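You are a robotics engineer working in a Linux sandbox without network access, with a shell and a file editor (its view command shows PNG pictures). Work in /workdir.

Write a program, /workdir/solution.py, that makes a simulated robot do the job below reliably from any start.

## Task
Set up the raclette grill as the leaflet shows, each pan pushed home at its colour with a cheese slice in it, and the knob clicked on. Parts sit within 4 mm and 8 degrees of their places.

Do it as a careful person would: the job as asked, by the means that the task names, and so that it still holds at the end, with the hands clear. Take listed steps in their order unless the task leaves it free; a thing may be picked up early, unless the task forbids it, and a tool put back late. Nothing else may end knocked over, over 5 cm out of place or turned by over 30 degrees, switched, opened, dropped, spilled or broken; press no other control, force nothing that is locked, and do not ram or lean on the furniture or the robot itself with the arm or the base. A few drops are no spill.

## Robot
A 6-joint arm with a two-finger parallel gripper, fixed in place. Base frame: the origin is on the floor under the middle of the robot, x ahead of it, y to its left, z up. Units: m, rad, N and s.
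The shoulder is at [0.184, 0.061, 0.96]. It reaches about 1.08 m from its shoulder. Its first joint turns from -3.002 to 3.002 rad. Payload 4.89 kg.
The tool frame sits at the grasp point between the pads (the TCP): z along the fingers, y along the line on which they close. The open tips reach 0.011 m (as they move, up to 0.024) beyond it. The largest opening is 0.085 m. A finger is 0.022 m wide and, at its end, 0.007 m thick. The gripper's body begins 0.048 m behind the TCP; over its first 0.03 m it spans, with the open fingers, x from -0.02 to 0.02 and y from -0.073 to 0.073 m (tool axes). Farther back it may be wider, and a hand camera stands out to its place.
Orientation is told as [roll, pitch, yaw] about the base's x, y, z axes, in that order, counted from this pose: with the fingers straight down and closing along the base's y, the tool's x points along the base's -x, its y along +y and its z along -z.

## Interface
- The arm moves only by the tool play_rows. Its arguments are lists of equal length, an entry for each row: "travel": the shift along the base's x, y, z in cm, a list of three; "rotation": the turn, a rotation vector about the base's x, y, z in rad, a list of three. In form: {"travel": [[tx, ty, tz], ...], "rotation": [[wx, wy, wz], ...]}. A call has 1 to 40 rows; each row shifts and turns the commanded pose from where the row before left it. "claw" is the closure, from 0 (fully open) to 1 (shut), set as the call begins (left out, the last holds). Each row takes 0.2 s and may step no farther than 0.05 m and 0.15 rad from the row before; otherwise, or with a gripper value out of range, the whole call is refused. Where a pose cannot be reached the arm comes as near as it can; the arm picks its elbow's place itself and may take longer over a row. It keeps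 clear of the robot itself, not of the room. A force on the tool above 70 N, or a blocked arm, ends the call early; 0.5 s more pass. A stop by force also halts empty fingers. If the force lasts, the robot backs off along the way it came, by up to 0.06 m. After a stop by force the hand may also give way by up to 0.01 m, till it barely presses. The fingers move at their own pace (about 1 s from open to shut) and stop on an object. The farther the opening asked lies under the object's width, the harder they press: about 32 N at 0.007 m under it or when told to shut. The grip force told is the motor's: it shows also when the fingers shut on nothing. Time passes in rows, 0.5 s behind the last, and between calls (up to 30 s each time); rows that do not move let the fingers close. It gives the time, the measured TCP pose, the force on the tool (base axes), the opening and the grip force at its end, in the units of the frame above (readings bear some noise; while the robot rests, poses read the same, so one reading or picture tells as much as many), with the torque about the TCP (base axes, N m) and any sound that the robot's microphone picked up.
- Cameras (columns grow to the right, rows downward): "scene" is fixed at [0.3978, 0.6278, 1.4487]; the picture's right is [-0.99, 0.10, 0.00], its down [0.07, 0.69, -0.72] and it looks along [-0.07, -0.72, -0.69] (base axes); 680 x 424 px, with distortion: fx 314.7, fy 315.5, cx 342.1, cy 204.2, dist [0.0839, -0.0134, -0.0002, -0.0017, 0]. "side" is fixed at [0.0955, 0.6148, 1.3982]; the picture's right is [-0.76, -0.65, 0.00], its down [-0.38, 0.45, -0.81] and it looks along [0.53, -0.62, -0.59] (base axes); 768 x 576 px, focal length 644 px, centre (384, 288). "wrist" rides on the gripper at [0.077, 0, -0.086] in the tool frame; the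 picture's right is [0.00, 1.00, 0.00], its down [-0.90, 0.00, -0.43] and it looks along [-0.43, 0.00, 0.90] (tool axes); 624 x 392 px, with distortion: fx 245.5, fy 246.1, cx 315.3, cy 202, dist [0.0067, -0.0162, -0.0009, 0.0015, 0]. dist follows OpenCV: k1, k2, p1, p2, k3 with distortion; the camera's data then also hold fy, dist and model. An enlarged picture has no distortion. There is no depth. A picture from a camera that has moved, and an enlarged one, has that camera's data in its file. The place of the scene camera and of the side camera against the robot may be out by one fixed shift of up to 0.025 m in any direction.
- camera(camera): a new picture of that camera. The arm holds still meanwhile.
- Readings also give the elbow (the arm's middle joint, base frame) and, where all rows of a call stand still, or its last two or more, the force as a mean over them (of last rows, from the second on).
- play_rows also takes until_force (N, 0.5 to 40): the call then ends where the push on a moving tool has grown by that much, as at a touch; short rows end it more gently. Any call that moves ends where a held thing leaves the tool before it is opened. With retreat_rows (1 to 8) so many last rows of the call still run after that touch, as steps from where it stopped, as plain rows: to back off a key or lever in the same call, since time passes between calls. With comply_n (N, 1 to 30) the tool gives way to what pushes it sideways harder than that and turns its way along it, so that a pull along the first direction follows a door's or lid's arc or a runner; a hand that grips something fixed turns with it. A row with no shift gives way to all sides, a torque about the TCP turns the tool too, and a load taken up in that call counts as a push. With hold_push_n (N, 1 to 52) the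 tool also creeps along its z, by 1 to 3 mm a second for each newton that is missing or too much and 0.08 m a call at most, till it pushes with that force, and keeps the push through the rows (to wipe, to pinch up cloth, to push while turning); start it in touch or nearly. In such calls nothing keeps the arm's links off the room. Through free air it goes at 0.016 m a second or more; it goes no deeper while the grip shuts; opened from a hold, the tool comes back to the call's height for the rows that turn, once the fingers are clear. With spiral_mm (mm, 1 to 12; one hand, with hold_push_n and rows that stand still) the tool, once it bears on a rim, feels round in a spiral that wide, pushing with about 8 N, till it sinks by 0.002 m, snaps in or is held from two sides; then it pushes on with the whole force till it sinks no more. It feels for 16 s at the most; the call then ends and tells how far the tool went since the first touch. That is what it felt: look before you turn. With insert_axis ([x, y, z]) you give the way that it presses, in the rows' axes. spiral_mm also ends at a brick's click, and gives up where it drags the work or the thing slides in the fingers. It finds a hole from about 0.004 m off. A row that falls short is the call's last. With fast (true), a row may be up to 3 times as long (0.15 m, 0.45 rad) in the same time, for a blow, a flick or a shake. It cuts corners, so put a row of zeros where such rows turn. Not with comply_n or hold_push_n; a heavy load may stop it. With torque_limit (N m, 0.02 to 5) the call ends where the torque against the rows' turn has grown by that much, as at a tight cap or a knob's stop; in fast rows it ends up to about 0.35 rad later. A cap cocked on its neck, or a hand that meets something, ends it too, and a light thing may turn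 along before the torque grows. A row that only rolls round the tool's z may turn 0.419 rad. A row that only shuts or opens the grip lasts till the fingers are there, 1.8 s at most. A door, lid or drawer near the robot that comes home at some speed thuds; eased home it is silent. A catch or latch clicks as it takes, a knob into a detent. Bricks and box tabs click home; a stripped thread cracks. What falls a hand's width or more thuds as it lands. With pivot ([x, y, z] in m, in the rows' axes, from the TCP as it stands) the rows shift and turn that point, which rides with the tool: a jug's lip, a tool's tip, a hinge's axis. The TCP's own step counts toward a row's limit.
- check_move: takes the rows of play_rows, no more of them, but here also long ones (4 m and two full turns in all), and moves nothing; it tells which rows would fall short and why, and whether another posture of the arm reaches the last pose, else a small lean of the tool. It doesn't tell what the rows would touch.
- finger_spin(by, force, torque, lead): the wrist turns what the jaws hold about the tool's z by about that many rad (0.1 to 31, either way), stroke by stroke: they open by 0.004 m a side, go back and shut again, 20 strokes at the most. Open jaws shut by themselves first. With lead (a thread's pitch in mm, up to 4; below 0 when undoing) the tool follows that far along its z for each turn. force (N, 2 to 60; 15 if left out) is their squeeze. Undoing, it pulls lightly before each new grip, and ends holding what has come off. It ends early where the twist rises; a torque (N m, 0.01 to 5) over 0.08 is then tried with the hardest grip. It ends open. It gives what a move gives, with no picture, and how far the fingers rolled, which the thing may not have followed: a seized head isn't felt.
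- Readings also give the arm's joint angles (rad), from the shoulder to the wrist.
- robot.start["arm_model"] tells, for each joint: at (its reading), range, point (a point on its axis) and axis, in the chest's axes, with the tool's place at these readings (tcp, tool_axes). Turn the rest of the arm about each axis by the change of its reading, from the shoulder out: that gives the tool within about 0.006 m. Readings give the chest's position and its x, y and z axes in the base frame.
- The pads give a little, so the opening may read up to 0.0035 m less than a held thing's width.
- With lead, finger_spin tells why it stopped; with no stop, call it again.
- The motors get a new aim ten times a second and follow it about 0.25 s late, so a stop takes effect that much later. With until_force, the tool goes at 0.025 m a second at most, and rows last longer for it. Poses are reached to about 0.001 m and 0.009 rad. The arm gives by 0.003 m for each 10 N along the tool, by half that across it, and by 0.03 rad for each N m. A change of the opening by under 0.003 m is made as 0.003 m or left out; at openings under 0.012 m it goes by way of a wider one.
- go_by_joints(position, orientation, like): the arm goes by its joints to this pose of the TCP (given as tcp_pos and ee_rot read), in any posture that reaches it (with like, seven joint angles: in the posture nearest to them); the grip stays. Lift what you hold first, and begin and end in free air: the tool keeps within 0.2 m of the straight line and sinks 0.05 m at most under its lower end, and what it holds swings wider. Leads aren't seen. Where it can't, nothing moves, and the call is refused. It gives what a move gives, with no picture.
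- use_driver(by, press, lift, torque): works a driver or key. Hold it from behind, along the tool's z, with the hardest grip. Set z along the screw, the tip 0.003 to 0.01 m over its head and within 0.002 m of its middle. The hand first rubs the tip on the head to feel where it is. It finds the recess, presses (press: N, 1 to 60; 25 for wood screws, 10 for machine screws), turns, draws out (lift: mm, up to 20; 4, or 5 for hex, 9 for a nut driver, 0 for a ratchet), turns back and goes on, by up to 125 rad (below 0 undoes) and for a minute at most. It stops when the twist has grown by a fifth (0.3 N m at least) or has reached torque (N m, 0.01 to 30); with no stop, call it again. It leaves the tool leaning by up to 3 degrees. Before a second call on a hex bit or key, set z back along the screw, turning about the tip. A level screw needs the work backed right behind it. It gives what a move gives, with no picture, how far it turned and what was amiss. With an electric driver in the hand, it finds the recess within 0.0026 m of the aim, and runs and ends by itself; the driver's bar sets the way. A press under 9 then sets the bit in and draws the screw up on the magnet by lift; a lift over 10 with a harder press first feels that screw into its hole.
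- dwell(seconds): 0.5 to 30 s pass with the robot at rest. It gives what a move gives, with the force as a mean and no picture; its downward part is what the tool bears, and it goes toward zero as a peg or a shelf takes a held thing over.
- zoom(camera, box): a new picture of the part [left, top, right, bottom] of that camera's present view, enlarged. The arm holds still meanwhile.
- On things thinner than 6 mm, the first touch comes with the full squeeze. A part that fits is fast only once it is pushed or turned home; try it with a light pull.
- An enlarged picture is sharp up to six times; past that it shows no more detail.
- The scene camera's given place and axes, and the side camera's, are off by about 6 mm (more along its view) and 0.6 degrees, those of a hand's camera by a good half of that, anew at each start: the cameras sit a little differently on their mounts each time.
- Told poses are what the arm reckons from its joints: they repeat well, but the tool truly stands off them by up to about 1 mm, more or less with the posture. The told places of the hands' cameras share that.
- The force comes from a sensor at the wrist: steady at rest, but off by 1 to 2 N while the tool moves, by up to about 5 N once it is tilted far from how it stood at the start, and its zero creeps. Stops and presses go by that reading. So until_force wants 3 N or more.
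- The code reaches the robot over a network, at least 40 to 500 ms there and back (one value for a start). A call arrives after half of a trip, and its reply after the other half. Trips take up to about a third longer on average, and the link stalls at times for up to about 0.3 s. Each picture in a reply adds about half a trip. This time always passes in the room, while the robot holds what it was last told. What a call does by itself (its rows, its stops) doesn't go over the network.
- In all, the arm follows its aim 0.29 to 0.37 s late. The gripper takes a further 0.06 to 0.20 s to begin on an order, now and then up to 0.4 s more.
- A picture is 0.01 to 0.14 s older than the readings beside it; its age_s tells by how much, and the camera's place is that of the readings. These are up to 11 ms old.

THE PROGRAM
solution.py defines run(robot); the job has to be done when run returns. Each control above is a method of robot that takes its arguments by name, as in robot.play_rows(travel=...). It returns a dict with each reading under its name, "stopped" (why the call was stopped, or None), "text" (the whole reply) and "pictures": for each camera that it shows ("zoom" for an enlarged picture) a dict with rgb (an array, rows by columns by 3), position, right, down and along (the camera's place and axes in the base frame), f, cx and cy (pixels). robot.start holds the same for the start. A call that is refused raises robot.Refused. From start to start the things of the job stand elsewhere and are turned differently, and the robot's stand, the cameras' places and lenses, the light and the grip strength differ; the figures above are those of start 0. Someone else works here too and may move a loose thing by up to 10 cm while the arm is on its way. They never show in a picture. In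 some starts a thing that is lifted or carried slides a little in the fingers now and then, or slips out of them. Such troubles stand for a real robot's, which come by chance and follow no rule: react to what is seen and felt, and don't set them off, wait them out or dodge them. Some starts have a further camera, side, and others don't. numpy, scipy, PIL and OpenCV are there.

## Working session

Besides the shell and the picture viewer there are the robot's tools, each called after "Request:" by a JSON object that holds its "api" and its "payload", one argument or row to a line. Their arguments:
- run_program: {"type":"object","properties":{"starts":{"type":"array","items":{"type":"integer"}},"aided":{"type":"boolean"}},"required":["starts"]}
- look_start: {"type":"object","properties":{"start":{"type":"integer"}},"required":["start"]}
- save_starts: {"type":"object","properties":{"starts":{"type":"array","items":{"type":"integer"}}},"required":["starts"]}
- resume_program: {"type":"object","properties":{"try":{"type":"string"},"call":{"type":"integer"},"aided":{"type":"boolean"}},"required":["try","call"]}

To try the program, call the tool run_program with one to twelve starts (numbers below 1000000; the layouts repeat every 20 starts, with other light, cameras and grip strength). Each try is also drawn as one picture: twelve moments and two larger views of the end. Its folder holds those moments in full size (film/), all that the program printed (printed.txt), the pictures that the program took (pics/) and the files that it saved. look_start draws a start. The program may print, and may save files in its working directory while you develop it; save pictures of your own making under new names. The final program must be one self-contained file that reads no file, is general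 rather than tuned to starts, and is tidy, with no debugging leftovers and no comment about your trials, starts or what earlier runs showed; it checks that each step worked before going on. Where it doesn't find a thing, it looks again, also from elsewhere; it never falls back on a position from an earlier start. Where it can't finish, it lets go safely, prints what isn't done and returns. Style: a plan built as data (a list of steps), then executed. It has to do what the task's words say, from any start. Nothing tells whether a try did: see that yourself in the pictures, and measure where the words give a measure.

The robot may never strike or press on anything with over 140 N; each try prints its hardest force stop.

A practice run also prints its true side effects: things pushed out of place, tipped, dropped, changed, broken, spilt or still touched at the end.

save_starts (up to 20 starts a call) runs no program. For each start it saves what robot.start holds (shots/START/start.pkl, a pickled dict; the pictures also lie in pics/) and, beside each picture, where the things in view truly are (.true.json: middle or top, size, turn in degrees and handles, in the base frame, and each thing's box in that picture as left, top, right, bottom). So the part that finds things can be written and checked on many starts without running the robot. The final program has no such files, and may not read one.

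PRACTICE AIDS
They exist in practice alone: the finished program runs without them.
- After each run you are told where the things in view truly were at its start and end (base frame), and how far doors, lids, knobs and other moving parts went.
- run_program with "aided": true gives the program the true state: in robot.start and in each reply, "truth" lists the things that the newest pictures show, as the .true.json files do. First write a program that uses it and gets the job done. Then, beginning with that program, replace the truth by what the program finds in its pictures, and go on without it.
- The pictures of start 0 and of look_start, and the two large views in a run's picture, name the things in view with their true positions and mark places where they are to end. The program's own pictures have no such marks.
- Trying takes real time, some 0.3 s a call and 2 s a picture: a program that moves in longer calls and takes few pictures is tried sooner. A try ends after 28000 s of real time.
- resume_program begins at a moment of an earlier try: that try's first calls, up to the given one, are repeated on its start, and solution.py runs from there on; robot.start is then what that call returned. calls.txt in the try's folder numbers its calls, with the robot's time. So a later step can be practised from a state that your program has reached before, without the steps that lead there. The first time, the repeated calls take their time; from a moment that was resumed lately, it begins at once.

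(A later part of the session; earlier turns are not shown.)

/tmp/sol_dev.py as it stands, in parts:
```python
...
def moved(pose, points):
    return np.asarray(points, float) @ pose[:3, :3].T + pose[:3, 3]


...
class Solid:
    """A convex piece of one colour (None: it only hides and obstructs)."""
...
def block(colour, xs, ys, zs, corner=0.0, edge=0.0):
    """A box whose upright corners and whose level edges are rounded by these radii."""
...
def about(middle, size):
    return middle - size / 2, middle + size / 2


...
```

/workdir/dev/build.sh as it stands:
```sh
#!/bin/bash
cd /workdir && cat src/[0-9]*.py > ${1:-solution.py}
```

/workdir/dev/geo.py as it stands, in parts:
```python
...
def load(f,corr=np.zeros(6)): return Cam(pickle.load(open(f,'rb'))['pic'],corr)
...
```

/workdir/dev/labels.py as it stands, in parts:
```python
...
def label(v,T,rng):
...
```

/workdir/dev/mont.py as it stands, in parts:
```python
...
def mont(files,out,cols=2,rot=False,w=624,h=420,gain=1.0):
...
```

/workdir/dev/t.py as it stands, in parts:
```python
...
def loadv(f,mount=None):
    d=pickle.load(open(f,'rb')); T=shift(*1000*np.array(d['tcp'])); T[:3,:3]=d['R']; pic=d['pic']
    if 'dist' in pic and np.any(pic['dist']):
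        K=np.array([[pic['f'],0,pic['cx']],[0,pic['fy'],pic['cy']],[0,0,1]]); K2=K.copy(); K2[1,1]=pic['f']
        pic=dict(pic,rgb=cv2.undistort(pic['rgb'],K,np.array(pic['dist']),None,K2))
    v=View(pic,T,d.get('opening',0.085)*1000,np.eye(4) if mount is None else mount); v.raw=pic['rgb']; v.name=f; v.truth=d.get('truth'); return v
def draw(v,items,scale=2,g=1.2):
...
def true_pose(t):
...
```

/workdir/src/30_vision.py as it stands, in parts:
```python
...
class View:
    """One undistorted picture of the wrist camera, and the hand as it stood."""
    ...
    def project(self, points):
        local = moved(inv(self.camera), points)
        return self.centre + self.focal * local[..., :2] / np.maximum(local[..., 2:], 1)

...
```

```bash
cd /workdir; cat dev/labels.py dev/palette.py; cat dev/dims.py | head -120; cat dev/mont.py; ls runs; ls shots | head -50; ls shots/3 shots/3/pics
```

```text
from t import *
def feats(rgb):
    x=np.log(rgb+12.); return np.stack([x[...,0]-x[...,1],x[...,1]-x[...,2],x.mean(-1)],-1)
def label(v,T,rng):
    items=[true_pose(t) for t in T]; sol=[]
    for k,sh,P in items:
        for s in sh: sol.append((s.colour or 'x',moved(P,s.points)))
        if k=='slice' and abs(P[2,2])<0.1: sol.append(('x',moved(shift(*(moved(P,[0,0,4])*[1,1,0])),block(None,(-11,11),(-22,22),(746,759)).points)))
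        if k=='scraper': sol.append(('x',moved(P,block(None,(-15,15),(-10,10),(0,26)).points)))
        if k=='grill':
            for y in (40.5,13.5,-13.5,-40.5): sol.append(('X',moved(P,block(None,(-161,-149),(y-13,y+13),(79,80)).points)))
            sol.append(('X',moved(P,block(None,(-130,130),(-57,-45),(4,21)).points))); sol.append(('X',moved(P,block(None,(138,172),(-20,45),(79,80)).points)))
    for s in v.hand[0]: sol.append(('X',moved(v.tool,s.points)))
    H,W=v.rgb.shape[:2]; eye=spot(v.camera); M={}
    for c,P in sol:
        L=moved(inv(v.camera),P)
        if L[:,2].min()<5: continue
        m=np.zeros((H,W),np.uint8); cv2.fillConvexPoly(m,np.int32(cv2.convexHull(np.float32(v.project(P)))),1)
        M.setdefault(c,np.zeros((H,W),np.uint8)); M[c]|=m
    k=int(max(2,2.0*v.focal/(eye[2]-760))); K=np.ones((2*k+1,2*k+1),np.uint8); D={c:cv2.dilate(m,K) for c,m in M.items()}
    F=feats(v.rgb); out={}
    for c,m in M.items():
        if c in 'xX': continue
        m=cv2.erode(m,K)
        for c2,d in D.items():
            if c2!=c and not (c=='black' and c2 in('iron','steel')): m=m&(1-d)
        out[c]=m
    free=1-np.max(list(D.values()),0)
    u,w=np.meshgrid(np.arange(W),np.arange(H)); r=np.stack([(u-v.centre[0])/v.focal,(w-v.centre[1])/v.focal,np.ones_like(u)],-1)@v.camera[:3,:3].T
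    Q=eye+r*((746-eye[2])/np.minimum(r[...,2],-1e-3))[...,None]
    tray=np.zeros((H,W),bool)
    for names in (('raclette pan','slice'),('plate','scraper','knob')):
        C=1000*np.array([t['centre'] for t in T if any(n in t['name'] for n in names)]); lo,hi=C.min(0)-[15,15,0],C.max(0)+[15,15,0]
        tray|=(Q[...,0]>lo[0])&(Q[...,0]<hi[0])&(Q[...,1]>lo[1])&(Q[...,1]<hi[1])
    G=[P for k,_,P in items if k=='grill'][0]; L=moved(inv(G),Q)
    out['tray']=free&tray; out['table']=free&(abs(L[...,0])<130)&(L[...,1]>-140)&(L[...,1]<95)
    res={}
    for c,m in out.items():
        x=F[m>0]
        if len(x)>30: res[c]=x[rng.choice(len(x),min(len(x),300),replace=False)]
    return res
if __name__=='__main__':
    rng=np.random.default_rng(0); data={}
    for d in sorted(glob.glob('runs/00[78]_*')):
        T=pickle.load(open(d+'/truth.dat','rb'))
        for f in sorted(glob.glob(d+'/*.pkl')):
            for c,x in label(loadv(f),T,rng).items(): data.setdefault(d,{}).setdefault(c,[]).append(x)
    data={d:{c:np.vstack(x) for c,x in D.items()} for d,D in data.items()}
    pickle.dump(data,open('dev/colours.dat','wb'))
    cols=dict(orange=(0,128,255),red=(0,0,255),yellow=(0,255,255),green=(0,200,0),blue=(255,0,0),dark=(90,90,90),black=(0,0,0),iron=(128,0,128),steel=(200,200,200),cheese=(0,170,170),wood=(255,0,255),tray=(20,60,120),table=(255,200,100))
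    ims=[]
    for d,D in data.items():
        for mode in (0,):
            im=np.full((500,450,3),255,np.uint8)
            for c in ['tray','table','orange']+[c for c in D if c not in('tray','table','orange')]:
                x=D[c]
                for p in x[::2]: cv2.circle(im,(int(130+p[0]*230),int(330-p[1]*230)),0,cols[c],-1)
            cv2.line(im,(130,0),(130,500),(0,0,0)); cv2.line(im,(0,330),(450,330),(0,0,0)); cv2.putText(im,d[5:],(5,490),0,0.5,(0,0,0)); ims.append(im)
    mont(ims,'v/a.png',4,w=450,h=500)
import pickle,numpy as np
from scipy.cluster.vq import kmeans2
from scipy.spatial import cKDTree
data=pickle.load(open('/workdir/dev/colours.dat','rb'))
X={}
for D in data.values():
    for c,x in D.items(): X.setdefault('grey' if c in('dark','black','iron','steel') else c,[]).append(x)
X={c:np.vstack(x) for c,x in X.items()}
rng=np.random.default_rng(0); Wt=np.array([1,1,0.2])
X={c:x[rng.choice(len(x),4000)] for c,x in X.items()}
A=np.vstack(list(X.values()))*Wt; L=np.repeat(np.arange(len(X)),4000); tree=cKDTree(A)
K=dict(orange=9,red=5,yellow=5,green=5,blue=5,grey=5,cheese=6,wood=6,tray=6,table=4)
for i,c in enumerate(X):
    x=X[c]*Wt; _,nn=tree.query(x,40); x=x[(L[nn]==i).mean(1)>0.4]
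    best=None
    for s in range(8):
        m,l=kmeans2(x,K[c],minit='++',seed=s); e=np.linalg.norm(x-m[l],axis=1).mean()
        if best is None or e<best[0]: best=e,m,l
    e,m,l=best; m=m/Wt; m=m[np.argsort(m[:,2])]
    g=m[:,2]-(m[:,0]-m[:,1])/3; rgb=np.clip(np.exp(np.c_[g+m[:,0],g,g-m[:,1]])-12,0,255).round().astype(int)
    print(f'    "{c}": "'+' '.join('%02x%02x%02x'%tuple(r) for r in rgb)+'",')
from t import *
import scipy.sparse as sp
D=dict(kx0=138,kx1=172,ky=55.5,kt=79.5,ke=2,sx0=138,sx1=172,sy=55.5,st=79.5,sw=10,sl=24.5,sx=155,sp=27,shx=155,shy=-14.5,shs=6,sht=88,by=55.5,bz=4,
 hy0=-67,hy1=-7,hw=16,hz0=6,hz1=18,he=2,wy0=4,wy1=67,ww=63,wh=12,wc=6,we=1,
 px=134,py=104,pt=5,gw=44,gt=12,gy=45,gz=28,ge=1.5,rw=3,ry0=-44,ry1=30,rt=7,rp=14,cd=56,cx=32,cy=-6,
 nr=13.3,nh=20,ne=1.5,lw=50,lt=8,le=1,aw=12,at=7,az=55,ah=112,ae=1.5,bw=20,bt=4,bh=50,fw=11,ft=6.5,fc=4,fz=0,fy=0)
try: D.update(pickle.load(open('dev/dims.dat','rb')))
except Exception: pass
def shape(k,D,op=0):
    g=type('o',(),D)
    if k=='grill': return [block('orange',(g.kx0,g.kx1),(-g.ky,g.ky),(g.bz,g.kt),edge=g.ke),block('orange',(-g.sx1,-g.sx0),(-g.sy,g.sy),(g.bz,g.st)),block('orange',(-171,171),(-g.by,g.by),(g.bz,18))]+GRILL[3:10]+[block('line',about(g.shx,g.shs),about(g.shy,g.shs),(g.kt,g.sht))]+[block('line',about(-g.sx,g.sw),about(i*g.sp,g.sl),(g.st,g.st+.1)) for i in (-1.5,-.5,.5,1.5)]
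    if k in PAN_COLOURS: return [block(k,about(0,g.hw),(g.hy0,g.hy1),(g.hz0,g.hz1),edge=g.he),block('grey',about(0,g.ww),(g.wy0,g.wy1),(0,g.wh),corner=g.wc,edge=g.we),block(None,(-6.5,6.5),(-7,4),(8,12))]
    P=lambda:[block('grey',about(0,g.px),about(0,g.py),(0,g.pt)),block('black',about(0,g.gw),about(g.gy,g.gt),(g.pt,g.gz),edge=g.ge)]
    if k=='ribbed': return P()+[block('line',about(i*g.rp,g.rw),(g.ry0,g.ry1),(g.rt-1.2,g.rt)) for i in range(-4,5)]
    if k=='pancake': return P()+[block('line',about(i*g.cx,g.cd),about(g.cy,g.cd),(g.pt,g.pt+1),corner=g.cd/2) for i in (-1,1)]
    if k=='knob': return [block('grey',(-g.nr,g.nr),(-g.nr,g.nr),(0,g.nh),corner=g.nr,edge=g.ne)]
    if k=='slice': return [block('cheese',about(0,g.lw),about(0,g.lw),about(4,g.lt),edge=g.le)]
    if k=='scraper': return [block('wood',about(0,g.aw),about(0,g.at),(g.az,g.ah),edge=g.ae),block('wood',about(0,g.bw),about(0,g.bt),(0,g.bh)),block(None,(-14,14),(-9,9),(0,24)),block(None,(-10,10),(-3.6,3.6),(g.bh-1,g.az+3))]
    if k=='pads':
        tip=fingertip(op)+g.fz
        return [Solid('line',block('line',(-g.fw,g.fw),(tip-37.5,tip),about(s*(op/2+g.fy+g.ft/2),g.ft),corner=g.fc).points[:,[0,2,1]]) for s in (-1,1)]
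own=dict(grill='kx0 kx1 ky kt ke sx0 sx1 sy st sw sl sx sp shx shy shs sht by bz',ribbed='px py pt gw gt gy gz ge rw ry0 ry1 rt rp',pancake='px py pt gw gt gy gz ge cd cx cy',knob='nr nh ne',slice='lw lt le',scraper='aw at ah ae bw bt',pads='fw ft fc fz fy',**{c:'hy0 hy1 hw hz0 hz1 he wy0 wy1 ww wh wc we' for c in PAN_COLOURS})
D.update(kt=79,st=79,bh=46,az=58,gw=44,gt=12,gy=45,ge=2)
FIX='gw gt gy ge kt st px py lw lt ah nh gz hz1 sht hy0 wy1 kx1 sx1'.split()
runs=[]
for d in ['runs/004_start0']+sorted(glob.glob('runs/00[78]_*')):
    T=pickle.load(open('runs/009_start0/survey.pkl','rb'))['truth'] if '004' in d else pickle.load(open(d+'/truth.dat','rb'))
    fs=[f for f in sorted(glob.glob(d+'/*.pkl')) if 'dist' not in pickle.load(open(f,'rb'))['pic'] or not np.any(pickle.load(open(f,'rb'))['pic']['dist'])]
    V=[loadv(f) for f in fs if not f.split('/')[-1].startswith(('hs','hand'))]
    parts=[[true_pose(t)[0],true_pose(t)[2]] for t in T]
    runs.append(dict(d=d,V=V,parts=parts,p0=[p[1].copy() for p in parts],M=np.eye(4)))
try: st=pickle.load(open('dev/dims_state.dat','rb'))
except Exception: st=None
for i,r in enumerate(runs):
    if st: r['M'],r['parts']=st[r['d']]
    else: r['M'],r['parts'][0][1]=calibrate([v for v in r['V'] if v.name.split('/')[-1].startswith(('g','fing'))],r['parts'][0][1])
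names=list(D); D0=dict(D)
if __name__=='__main__':
  for reach in map(float,sys.argv[1:]):
    n=len(names)+sum(6+6*len(r['parts']) for r in runs); N=np.zeros((n,n)); b=np.zeros(n); cache={}
    for j,k in enumerate(names): N[j,j]+=1e4 if k in FIX else 1
    def get(k,op=0):
        if (k,op) not in cache: cache[k,op]=(shape(k,D,op),{q:shape(k,{**D,q:D[q]+0.2},op) for q in own[k].split()})
        return cache[k,op]
    o=len(names); stat={}
    for r in runs:
        r['o']=o; N[o:o+6,o:o+6]+=np.diag(1/np.array([3,3,3,.5,.5,.5])**2)
        for i,(k,P) in enumerate(r['parts']):
            q=o+6+6*i; w=1/np.array([.6,.6,.1]+([2,2,1] if k=='scraper' else [.3,.3,1] if k=='slice' else [.03,.03,1]))**2; N[q:q+6,q:q+6]+=np.diag(w)
            b[q:q+6]-=w*np.r_[spot(P)-spot(r['p0'][i]),turn_of(P@inv(r['p0'][i]))]
        for v in r['V']:
            v.mount=r['M']
            for i,(k,P) in enumerate(r['parts']+[['pads',v.tool]]):
                if k=='pads' and v.opening<80: continue
                L=moved(inv(v.camera),spot(P))
                if k not in('grill','pads') and (L[2]<20 or not v.frames(v.project(spot(P)),-40)): continue
                sh,var=get(k,round(v.opening) if k=='pads' else 0)
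                if k=='pads': sh=shape(k,D,v.opening); var={q:shape(k,{**D,q:D[q]+0.2},v.opening) for q in own[k].split()}
                scr=[] if k=='pads' else [v.hand]+[(get(k2)[0],P2) for j,(k2,P2) in enumerate(r['parts']) if j!=i and norm(spot(P2)-spot(P))<150]
                if k=='slice': scr.append(([block(None,(-11,11),(-21,21),(746,758.5))],shift(*moved(P,[0,0,4])[:2])))
                e=find_edges(v,sh,P,reach,scr)
                if len(e.gap)<5: continue
                loc=moved(inv(P),e.points); nl=e.outward@P[:3,:3]
                ow=np.argmin([abs(s.distance(loc))+(0 if s.colour else 9) for s in sh],0)
                sup=lambda S_:np.array([(s.points@nl.T).max(0) for s in S_])[ow,np.arange(len(ow))]
                s0=sup(sh); J=[(sup(var[q])-s0)/0.2 for q in var]; idx=[names.index(q) for q in var]+list(range(o,o+6)); J=np.c_[np.array(J).T,-levers(e,v.camera)]
                if k!='pads': J=np.c_[J,levers(e,shift(*spot(P)))]; idx+=list(range(o+6+6*i,o+12+6*i))
                w=e.weights(reach)*0.1; N[np.ix_(idx,idx)]+=(J.T*w)@J; b[idx]+=(J.T*w)@e.gap
                stat.setdefault('pan' if k in PAN_COLOURS else k,[]).append(e.support().mean())
        o+=6+6*len(r['parts'])
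    x=np.linalg.solve(N,b)
    for j,k in enumerate(names): D[k]+=x[j]
    for k in D:
        if k in('ke','he','we','ge','ne','le','ae'): D[k]=min(max(D[k],0.25),3.4)
    for r in runs:
        o=r['o']; r['M']=r['M']@twist(x[o:o+6])
        for i,p in enumerate(r['parts']): c=shift(*spot(p[1])); p[1]=c@twist(x[o+6+6*i:o+12+6*i])@inv(c)@p[1]
    print(reach,{k:round(float(np.mean(s)),2) for k,s in stat.items()})
  print(' '.join(f'{k}={v:.2f}' for k,v in D.items()))
  for r in runs: print(r['d'],spot(r['M']),turn_of(r['M']),spot(r['parts'][0][1])-spot(r['p0'][0]))
  pickle.dump(D,open('dev/dims.dat','wb')); pickle.dump({r['d']:(r['M'],r['parts']) for r in runs},open('dev/dims_state.dat','wb'))
import sys,cv2,numpy as np
def mont(files,out,cols=2,rot=False,w=624,h=420,gain=1.0):
    ims=[]
    for f in files:
        i=cv2.imread(f) if isinstance(f,str) else f
        if rot: i=i[::-1,::-1]
        s=min(w/i.shape[1],h/i.shape[0]); i=cv2.resize(i,None,fx=s,fy=s,interpolation=cv2.INTER_CUBIC if s>1 else cv2.INTER_AREA)
        if gain!=1: i=(255*(i/255.)**(1/gain)).astype(np.uint8)
        c=np.zeros((h,w,3),np.uint8); c[:i.shape[0],:i.shape[1]]=i[:h,:w]
        if isinstance(f,str): cv2.putText(c,f.split('/')[-1][:-4],(3,14),0,0.5,(0,255,255),1)
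        ims.append(c)
    while len(ims)%cols: ims.append(np.zeros((h,w,3),np.uint8))
    cv2.imwrite(out,np.vstack([np.hstack(ims[i:i+cols]) for i in range(0,len(ims),cols)]))
if __name__=='__main__':
    import argparse
    p=argparse.ArgumentParser(); p.add_argument('out'); p.add_argument('f',nargs='+'); p.add_argument('-c',type=int,default=2); p.add_argument('-r',action='store_true'); p.add_argument('-W',type=int,default=624); p.add_argument('-H',type=int,default=392); p.add_argument('-g',type=float,default=1.0)
    a=p.parse_args(); mont(a.f,a.out,a.c,a.r,a.W,a.H,a.g)
002_start0
003_start0
004_start0
005_start1
006_start1
007_start12
007_start3
007_start4
007_start7
008_start10
008_start15
008_start18
008_start5
009_start0
010_start0
011_start0
012_start1
012_start2
012_start3
012_start4
012_start5
012_start6
0
1
10
11
12
13
14
15
16
17
18
19
2
3
4
5
6
7
8
9
shots/3:
pics
start.pkl

shots/3/pics:
000_scene.json
000_scene.png
000_scene.true.json
000_side.json
000_side.png
000_side.true.json
000_wrist.json
000_wrist.png
000_wrist.true.json
```

View /workdir/start0/pics/000_side.png

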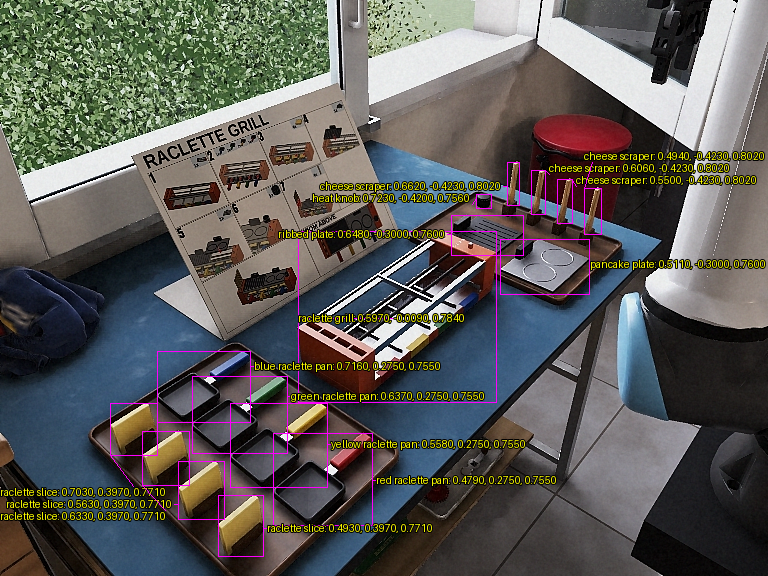

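View /workdir/start0/pics/000_scene.png

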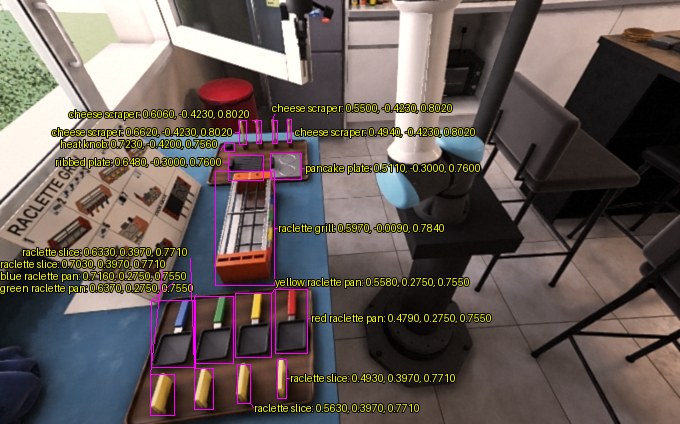

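```bash
cd /workdir; ls runs/002_start0 runs/002_start0/pics runs/003_start0 runs/004_start0 | head -120; ls v pics
```

```text
runs/002_start0:
calls.txt
film
film.png
leaf.pkl
leaf.png
leaf00.pkl
leaf00.png
leaf01.pkl
leaf01.png
leaf02.pkl
leaf02.png
leaf10.pkl
leaf10.png
leaf11.pkl
leaf11.png
leaf12.pkl
leaf12.png
leaf20.pkl
leaf20.png
leaf21.pkl
leaf21.png
leaf22.pkl
leaf22.png
leafz.pkl
leafz.png
over.pkl
over.png
pics
printed.txt
solution.py

runs/002_start0/pics:
000_scene.json
000_scene.png
000_side.json
000_side.png
000_wrist.json
000_wrist.png
002_wrist.json
002_wrist.png
005_wrist.json
005_wrist.png
006_zoom.json
006_zoom.png
007_zoom.json
007_zoom.png
008_zoom.json
008_zoom.png
009_zoom.json
009_zoom.png
010_zoom.json
010_zoom.png
011_zoom.json
011_zoom.png
012_zoom.json
012_zoom.png
013_zoom.json
013_zoom.png
014_zoom.json
014_zoom.png
015_zoom.json
015_zoom.png

runs/003_start0:
above.pkl
above.png
calls.txt
film
film.png
fin.pkl
fin.png
front.pkl
front.png
frontz0.pkl
frontz0.png
frontz1.pkl
frontz1.png
grill.pkl
grill.png
grill0.pkl
grill0.png
grill1.pkl
grill1.png
grill2.pkl
grill2.png
grill3.pkl
grill3.png
leaf.pkl
leaf.png
pans.pkl
pans.png
pics
plates.pkl
plates.png
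printed.txt
solution.py
step1.pkl
step1.png
step2.pkl
step2.png
step3.pkl
step3.png
step4.pkl
step4.png
step5.pkl
step5.png
step6.pkl
step6.png
step7.pkl
step7.png
step8.pkl
step8.png

runs/004_start0:
calls.txt
corr.npy
film
film.png
g_a.pkl
pics:

v:
a.png
m.png
m2.png
scene_all.png
side_all.png
wrist_all.png
```

```bash
cd /workdir; python dev/mont.py v/a.png runs/003_start0/step{1,2,3,4,5,6,7,8}.png -c 3 -W 520 -H 400 -g 1.2; python -c "
import cv2;print(cv2.imread('runs/003_start0/step2.png').shape)"
```

```text
(388, 624, 3)
```

View /workdir/v/a.png

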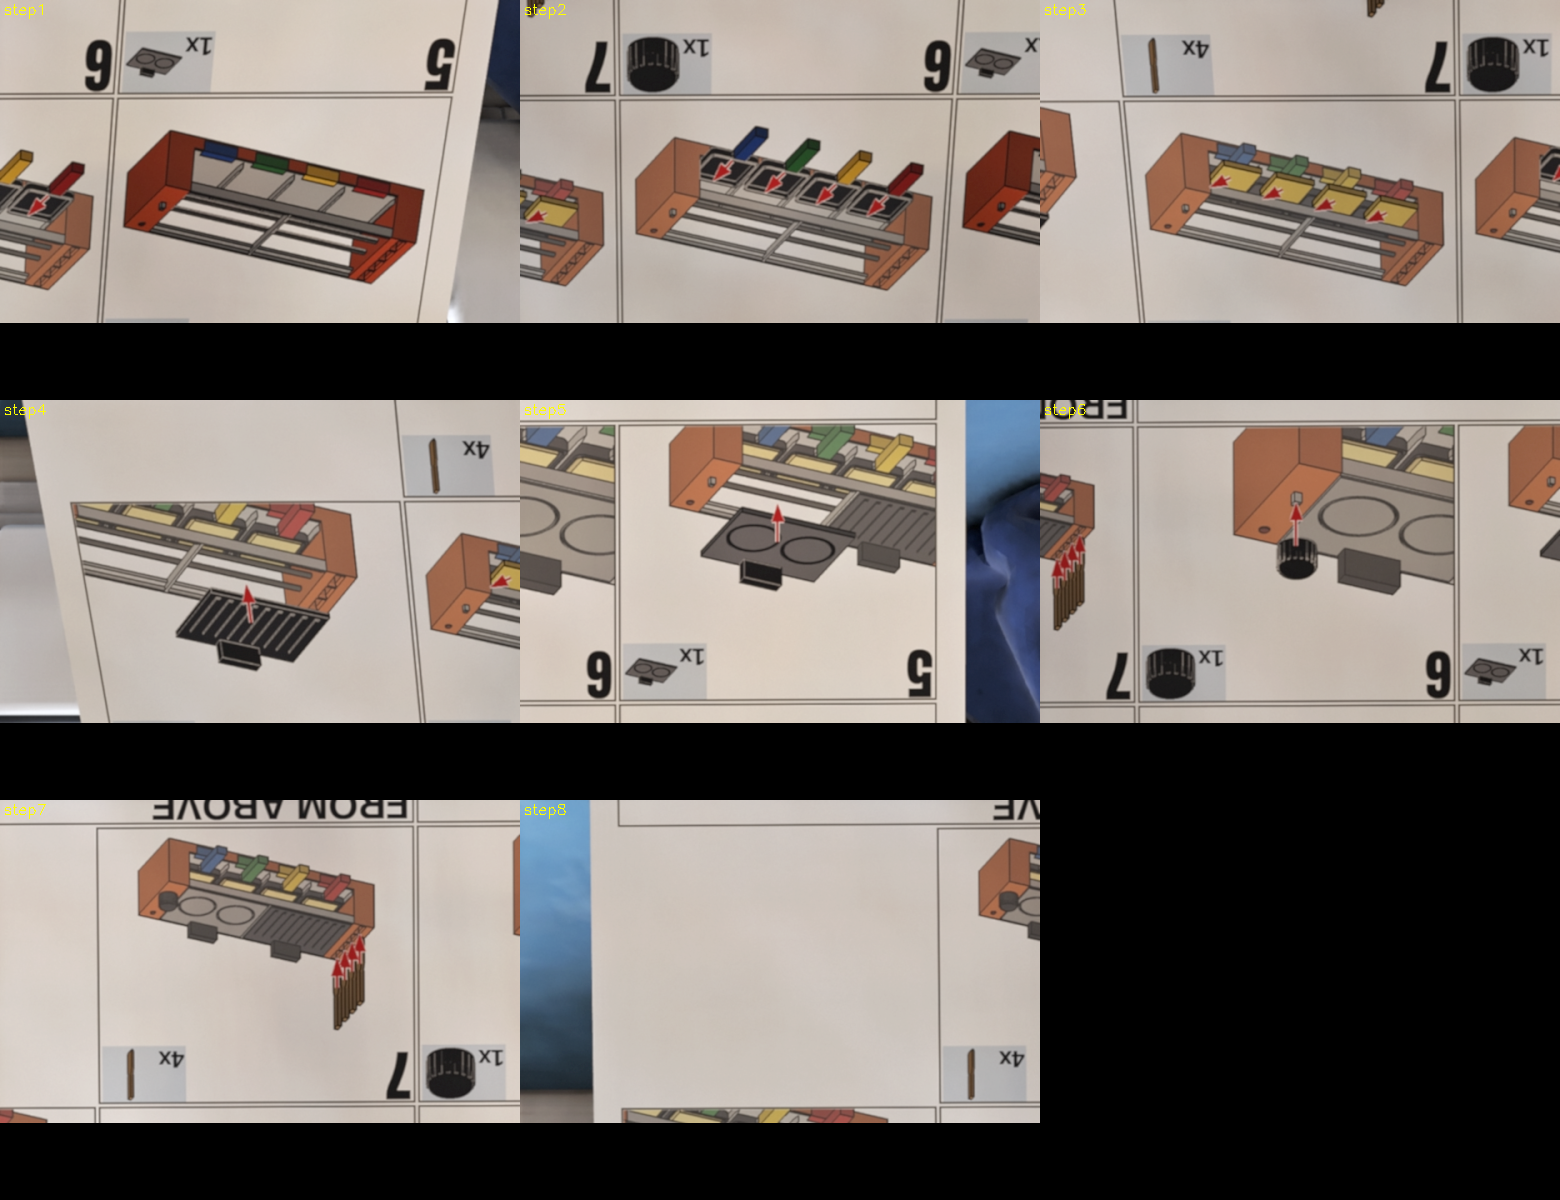

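```bash
cd /workdir; cat > src/20_shapes.py <<'EOF'
# ---------------------------------------------------------------- the kit and the hand
# Each part's frame lies under its middle. The grill's x points to its knob, its y to its back.

LANES = (-103.5, -34.5, 34.5, 103.5)
SLOTS = [(-155, y) for y in (40.5, 13.5, -13.5, -40.5)]
SHAFT = (155, -14.8)
PAN_COLOURS = ("red", "yellow", "green", "blue")
BOWL = 35.3

GRILL = [
    block("orange", (138, 172), (-56, 56), (4, 79), edge=2),
    block("orange", (-172, -138), (-56, 56), (4, 79)),
    block("orange", (-171, 171), (-56, 56), (4, 18)),
    block(None, (-138, 138), (-56, 56), (18, 20)),
    block(None, (-138, 138), (-56, -44), (66, 77)),
    block(None, (-138, 138), (44, 56), (66, 77)),
    block(None, (-138, 138), (33, 56), (20, 36)),
    block(None, (-138, 138), about(-15.5, 6), (57, 63)),
    block(None, (-138, 138), about(15.5, 6), (57, 63)),
    block(None, (-1.5, 1.5), (-53, 53), (70, 77)),
    block("line", about(SHAFT[0], 5.5), about(SHAFT[1], 5.5), (79, 88)),
    *[block("line", about(x, 10.3), about(y, 24), (79, 79.1)) for x, y in SLOTS],
]


def pan(colour):
    return [block(colour, about(0, 16.3), (-67, -6.2), (5, 18), edge=2.7),
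            block("grey", about(0, 63.4), about(BOWL, 63.4), (0, 12.3), corner=6, edge=3),
            block(None, (-6.5, 6.5), (-7, 4), (8, 12))]


PLATE = [block("grey", (-67, 67), (-52, 52), (0, 4.1)),
         block("black", (-22, 22), about(45, 12), (4.1, 28), edge=2)]
RIBBED = PLATE + [block("line", about(13.9 * i, 3), (-46, 33), (4.1, 5.3)) for i in range(-4, 5)]
PANCAKE = PLATE + [block("line", about(x, 55.2), about(-6.3, 55.2), (4.1, 5.1), corner=27.6) for x in (-32.1, 32.1)]
SLICE = [block("cheese", (-25, 25), (-25, 25), (0, 8), edge=1.4)]
KNOB = [block("grey", about(0, 27.1), about(0, 27.1), (0, 20), corner=13.55, edge=2)]
SCRAPER = [block("wood", about(0, 12.1), about(0, 7.3), (58, 112), edge=2.2),
           block("wood", about(0, 20.4), about(0, 4.8), (0, 46)),
           block(None, (-10, 10), (-3.6, 3.6), (45, 61))]


def fingertip(opening):
    """How far the fingertips reach beyond the tool frame."""
    return np.sqrt(57.15 ** 2 - (opening / 2 - 6) ** 2) - 32.7


def pads(opening):
    """The two finger pads in the tool frame."""
    tip = fingertip(opening)
    flat = [block("line", about(0, 21.2), (tip - 37.5, tip), about(side * (opening / 2 + 3.7), 7.25), corner=3)
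            for side in (-1, 1)]
    return [Solid("line", solid.points[:, [0, 2, 1]]) for solid in flat]


def fingers(opening):
    """Bounds of the two fingers and their links in the tool frame."""
    tip, half = fingertip(opening), opening / 2

    def piece(side, *sections):
        return Solid(None, [(x, side * y, z) for z, width, ys in sections for x in (-width, width) for y in ys])

    return [solid for side in (-1, 1) for solid in (
        piece(side, (tip, 9, (half, half + 7)), (tip - 7, 11, (half, half + 13)), (tip - 38, 13.5, (half, half + 16))),
        piece(side, (tip - 30, 13.5, (half + 3, half + 14)), (tip - 44, 13.5, (half, half + 31)),
              (-45, 20, (half / 2, half / 5 + 64)), (-100, 20, (0, 66))))]


HAND = [block(None, (-38, 38), (-38, 38), (-240, -85), corner=20), block(None, (-55, -33), (-25, 25), (-130, -83))]
CAMERA = [block(None, (64, 95), (-25, 25), (-125, -82))]


EOF
python - <<'EOF'
import json,glob,pickle,numpy as np
for s in range(20):
    T={}
    for f in glob.glob(f'/workdir/shots/{s}/pics/*.true.json'):
        d=json.load(open(f))
        d=d if isinstance(d,list) else d.get('things',d)
        for t in d: T[(t['name'],tuple(t['centre']))]=t
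    T=list(T.values())
    st=pickle.load(open(f'/workdir/shots/{s}/start.pkl','rb'))
    g=lambda n:[t for t in T if n in t['name']]
    f=lambda n:[(round(t['centre'][0]*1000),round(t['centre'][1]*1000),round(t['yaw'])) for t in g(n)]
    print(s,'tcp',st['tcp_pos'],'G',f('grill'),'K',f('knob'),'R',f('ribbed'),'P',f('pancake'),'red',f('red'),'blue',f('blue'),'sl',sorted(f('slice'))[-1:], 'sc',sorted(f('scraper'))[:1])
print(set(t['name'] for t in T))
EOF
```

```text
0 tcp [0.422, -0.4314, 1.0819] G [(597, -9, -89)] K [(723, -420, -90)] R [(648, -300, -90)] P [(511, -300, -90)] red [(479, 275, 0)] blue [(716, 275, 0)] sl [(703, 397, -90)] sc [(494, -423, -90)]
1 tcp [0.4622, -0.4261, 1.066] G [(468, 44, -88)] K [(623, -370, -90)] R [(548, -250, -90)] P [(411, -250, -90)] red [(379, 325, 0)] blue [(616, 325, 0)] sl [(603, 447, -90)] sc [(394, -373, -90)]
2 tcp [0.4017, 0.2375, 1.0541] G [(481, 147, -89)] K [(623, -270, -90)] R [(548, -150, -90)] P [(411, -150, -90)] red [(379, 425, 0)] blue [(616, 425, 0)] sl [(603, 547, -90)] sc [(394, -273, -90)]
3 tcp [0.378, 0.3147, 1.0254] G [(503, 40, -90)] K [(623, -370, -90)] R [(548, -250, -90)] P [(409, -234, -176)] red [(380, 325, 0)] blue [(617, 324, 0)] sl [(603, 447, -90)] sc [(393, -373, -90)]
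4 tcp [0.4771, -0.1815, 1.0238] G [(617, 47, -85)] K [(773, -375, -89)] R [(716, -288, 11)] P [(558, -261, -89)] red [(529, 325, 0)] blue [(766, 325, 0)] sl [(753, 447, -90)] sc [(544, -384, -89)]
5 tcp [0.602, -0.1884, 1.0649] G [(647, 99, -90)] K [(773, -320, -89)] R [(697, -200, -89)] P [(560, -202, -89)] red [(529, 375, 0)] blue [(766, 375, 0)] sl [(753, 497, -90)] sc [(544, -325, -89)]
6 tcp [0.6121, 0.1073, 1.0599] G [(676, 43, -89)] K [(823, -370, -90)] R [(748, -250, -90)] P [(611, -250, -90)] red [(580, 325, 0)] blue [(817, 324, 0)] sl [(803, 447, -90)] sc [(594, -373, -90)]
7 tcp [0.4099, 0.2275, 1.0381] G [(553, 190, -90)] K [(677, -243, -2)] R [(593, -112, -88)] P [(456, -117, -88)] red [(428, 461, 0)] blue [(665, 462, 0)] sl [(651, 584, -90)] sc [(444, -241, -88)]
8 tcp [0.4014, 0.375, 1.088] G [(551, 196, -84)] K [(723, -220, -90)] R [(648, -100, -90)] P [(511, -100, -90)] red [(480, 475, 0)] blue [(717, 474, 0)] sl [(703, 597, -90)] sc [(494, -223, -90)]
9 tcp [0.4006, -0.2023, 1.0585] G [(503, 40, -90)] K [(623, -370, -90)] R [(548, -250, -90)] P [(411, -250, -90)] red [(380, 325, 0)] blue [(617, 324, 0)] sl [(603, 447, -90)] sc [(394, -373, -90)]
10 tcp [0.6268, -0.0231, 1.1091] G [(581, 44, -91)] K [(723, -370, -90)] R [(648, -250, -90)] P [(511, -250, -90)] red [(479, 325, 0)] blue [(716, 325, 0)] sl [(703, 447, -90)] sc [(494, -373, -90)]
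11 tcp [0.3318, 0.363, 1.0198] G [(653, 90, -90)] K [(773, -320, -90)] R [(698, -200, -90)] P [(561, -200, -90)] red [(520, 381, -3)] blue [(756, 368, -3)] sl [(750, 491, -93)] sc [(544, -323, -90)]
12 tcp [0.4207, 0.2241, 1.0427] G [(503, 40, -90)] K [(623, -370, -90)] R [(548, -250, -90)] P [(412, -276, 89)] red [(379, 325, 0)] blue [(616, 325, 0)] sl [(603, 447, -90)] sc [(394, -373, -90)]
13 tcp [0.3718, -0.4471, 1.0845] G [(603, -10, -90)] K [(723, -420, -90)] R [(648, -300, -90)] P [(511, -300, -90)] red [(480, 272, 0)] blue [(717, 272, 0)] sl [(703, 395, -90)] sc [(494, -423, -90)]
14 tcp [0.4834, -0.3411, 1.0243] G [(542, 92, -89)] K [(675, -322, 176)] R [(582, -197, -90)] P [(445, -198, -89)] red [(430, 375, 0)] blue [(667, 375, 0)] sl [(653, 497, -90)] sc [(431, -321, -90)]
15 tcp [0.3869, 0.4681, 1.0715] G [(577, 153, -90)] K [(723, -270, -90)] R [(648, -150, -90)] P [(511, -150, -90)] red [(480, 425, 0)] blue [(717, 424, 0)] sl [(703, 547, -90)] sc [(494, -273, -90)]
16 tcp [0.5429, 0.0786, 1.0152] G [(696, 43, -93)] K [(823, -370, -90)] R [(748, -250, -90)] P [(611, -250, -90)] red [(580, 325, 0)] blue [(817, 324, 0)] sl [(803, 447, -90)] sc [(594, -373, -90)]
17 tcp [0.4792, -0.0809, 1.0667] G [(645, 100, -93)] K [(773, -320, -90)] R [(698, -200, -90)] P [(561, -200, -90)] red [(529, 375, 0)] blue [(766, 375, 0)] sl [(753, 497, -90)] sc [(544, -323, -90)]
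18 tcp [0.5553, -0.0758, 1.0744] G [(553, 90, -90)] K [(673, -320, -90)] R [(598, -200, -90)] P [(461, -200, -90)] red [(429, 375, 0)] blue [(666, 375, 0)] sl [(653, 497, -90)] sc [(444, -323, -90)]
19 tcp [0.4408, -0.213, 1.0787] G [(553, 90, -90)] K [(673, -320, -90)] R [(598, -200, -90)] P [(461, -200, -90)] red [(430, 375, 0)] blue [(667, 374, 0)] sl [(653, 497, -90)] sc [(444, -323, -90)]
{'raclette slice', 'raclette grill', 'blue raclette pan', 'red raclette pan', 'ribbed plate', 'green raclette pan', 'cheese scraper', 'heat knob', 'pancake plate', 'yellow raclette pan'}
```

View /workdir/v/scene_all.png

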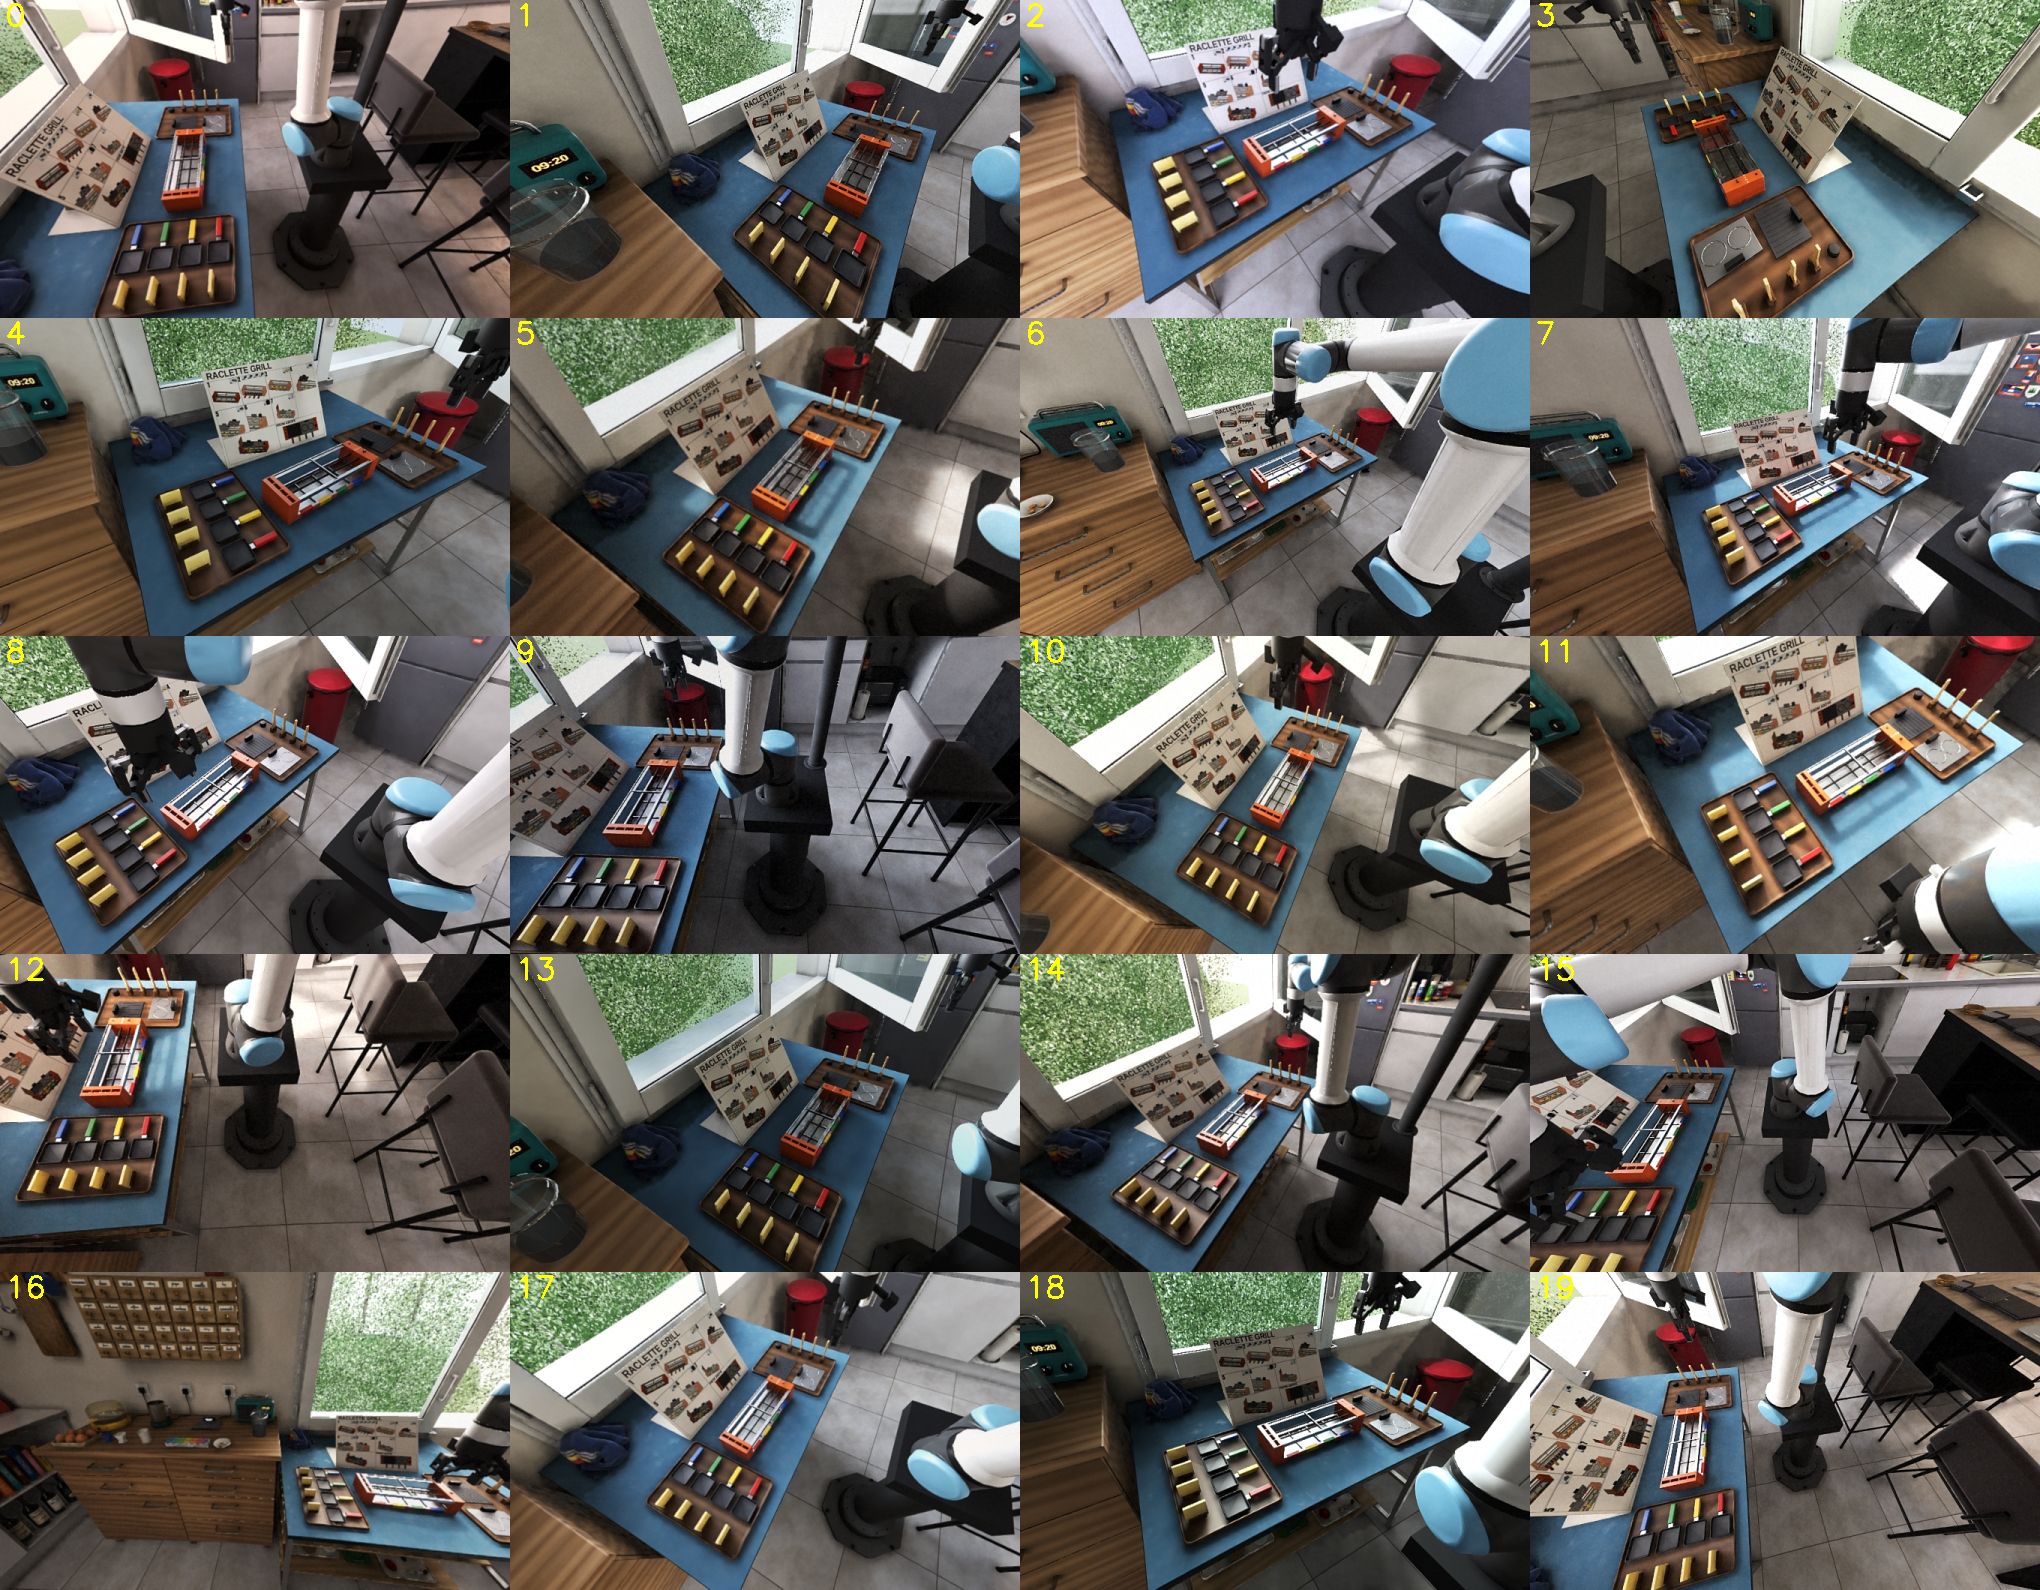

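```bash
cd /workdir; python - <<'EOF'
import re
s=open('dev/labels.py').read()
s=s.replace("def label(v,T,rng):\n    items=[true_pose(t) for t in T]; sol=[]","def label(v,T,rng,parts):\n    items=[(k,true_pose(t)[1],P) for t,(k,P) in zip(T,parts)]; sol=[]")
s=s.replace("not (c=='black' and c2 in('iron','steel'))","not (c in('black','grey') and c2 in('grey','line','black'))")
s=s.replace("if c in 'xX': continue","if c in ('x','X','line'): continue")
s=s.replace("        T=pickle.load(open(d+'/truth.dat','rb'))\n","        T=pickle.load(open(d+'/truth.dat','rb')); M,parts=pickle.load(open('dev/dims_state.dat','rb'))[d]\n")
s=s.replace("label(loadv(f),T,rng)","label(loadv(f,M),T,rng,parts)").replace("dark=(90,90,90)","grey=(90,90,90)")
open('dev/labels.py','w').write(s)
EOF
python dev/labels.py; python dev/palette.py
cat > /tmp/leaf.py <<'EOF'
from t import *
import json
ims=[]
L=Solid(None,[(x,y,z) for x in (-230,230) for y,z in ((95,0),(215,320),(400,0),(400,320))])
for s in (0,4,6,8,11,13,16,17,2,5,14,15):
    st=pickle.load(open(f'shots/{s}/start.pkl','rb')); cam='side' if 'side' in st['pictures'] else 'scene'; pic=st['pictures'][cam]
    d=json.load(open(f'shots/{s}/pics/000_scene.true.json')); d=d if isinstance(d,list) else d['things']
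    G=true_pose([t for t in d if 'grill' in t['name']][0])[2]
    v=View(pic,np.eye(4),85,np.eye(4)); v.raw=pic['rgb']
    im=draw(v,[(GRILL[:2],G)],1)
    for a,b in (((-230,95,0),(230,95,0)),((-230,95,0),(-230,215,320)),((230,95,0),(230,215,320)),((-230,215,320),(230,215,320))):
        p=np.int32(v.project(moved(G,[a,b]))); cv2.line(im,tuple(p[0]),tuple(p[1]),(255,0,255),2)
    ims.append(im)
mont(ims,'v/m.png',4,w=480,h=360)
EOF
PYTHONPATH=dev python /tmp/leaf.py
```

```text
    "grey": "100e0d 2a2828 45403e 525053 918c88",
    "green": "213b17 378836 459844 4e964d 7bc275",
    "blue": "141f3c 1f3a7f 366dcd 5070b5 94b0e0",
    "tray": "271a12 4a3223 523320 9a623d a87650 917664",
    "orange": "5c2317 722714 54291f 962e13 d35023 e5662a db6037 f98b3a fcae4b",
    "table": "2d3c48 3d5b72 5b8094 83adc2",
    "red": "bb1d18 cd2721 df342b d74139 ef766c",
    "yellow": "cfa422 f5df36 eddb43 fcf868 fdfb85",
    "wood": "b07f48 d4ac6d e6ca91 f5e8b7 fbf8dc fcfcf5",
    "cheese": "ad8837 aa8941 dbc067 e5d07e f4ea9b f9f7ba",Traceback (most recent call last):
  File "/tmp/leaf.py", line 1, in <module>
    from t import *
  File "/workdir/dev/t.py", line 1, in <module>
    import sys,pickle,glob,importlib.util,subprocess,numpy as np,cv2
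ModuleNotFoundError: No module named 'cv2'
```

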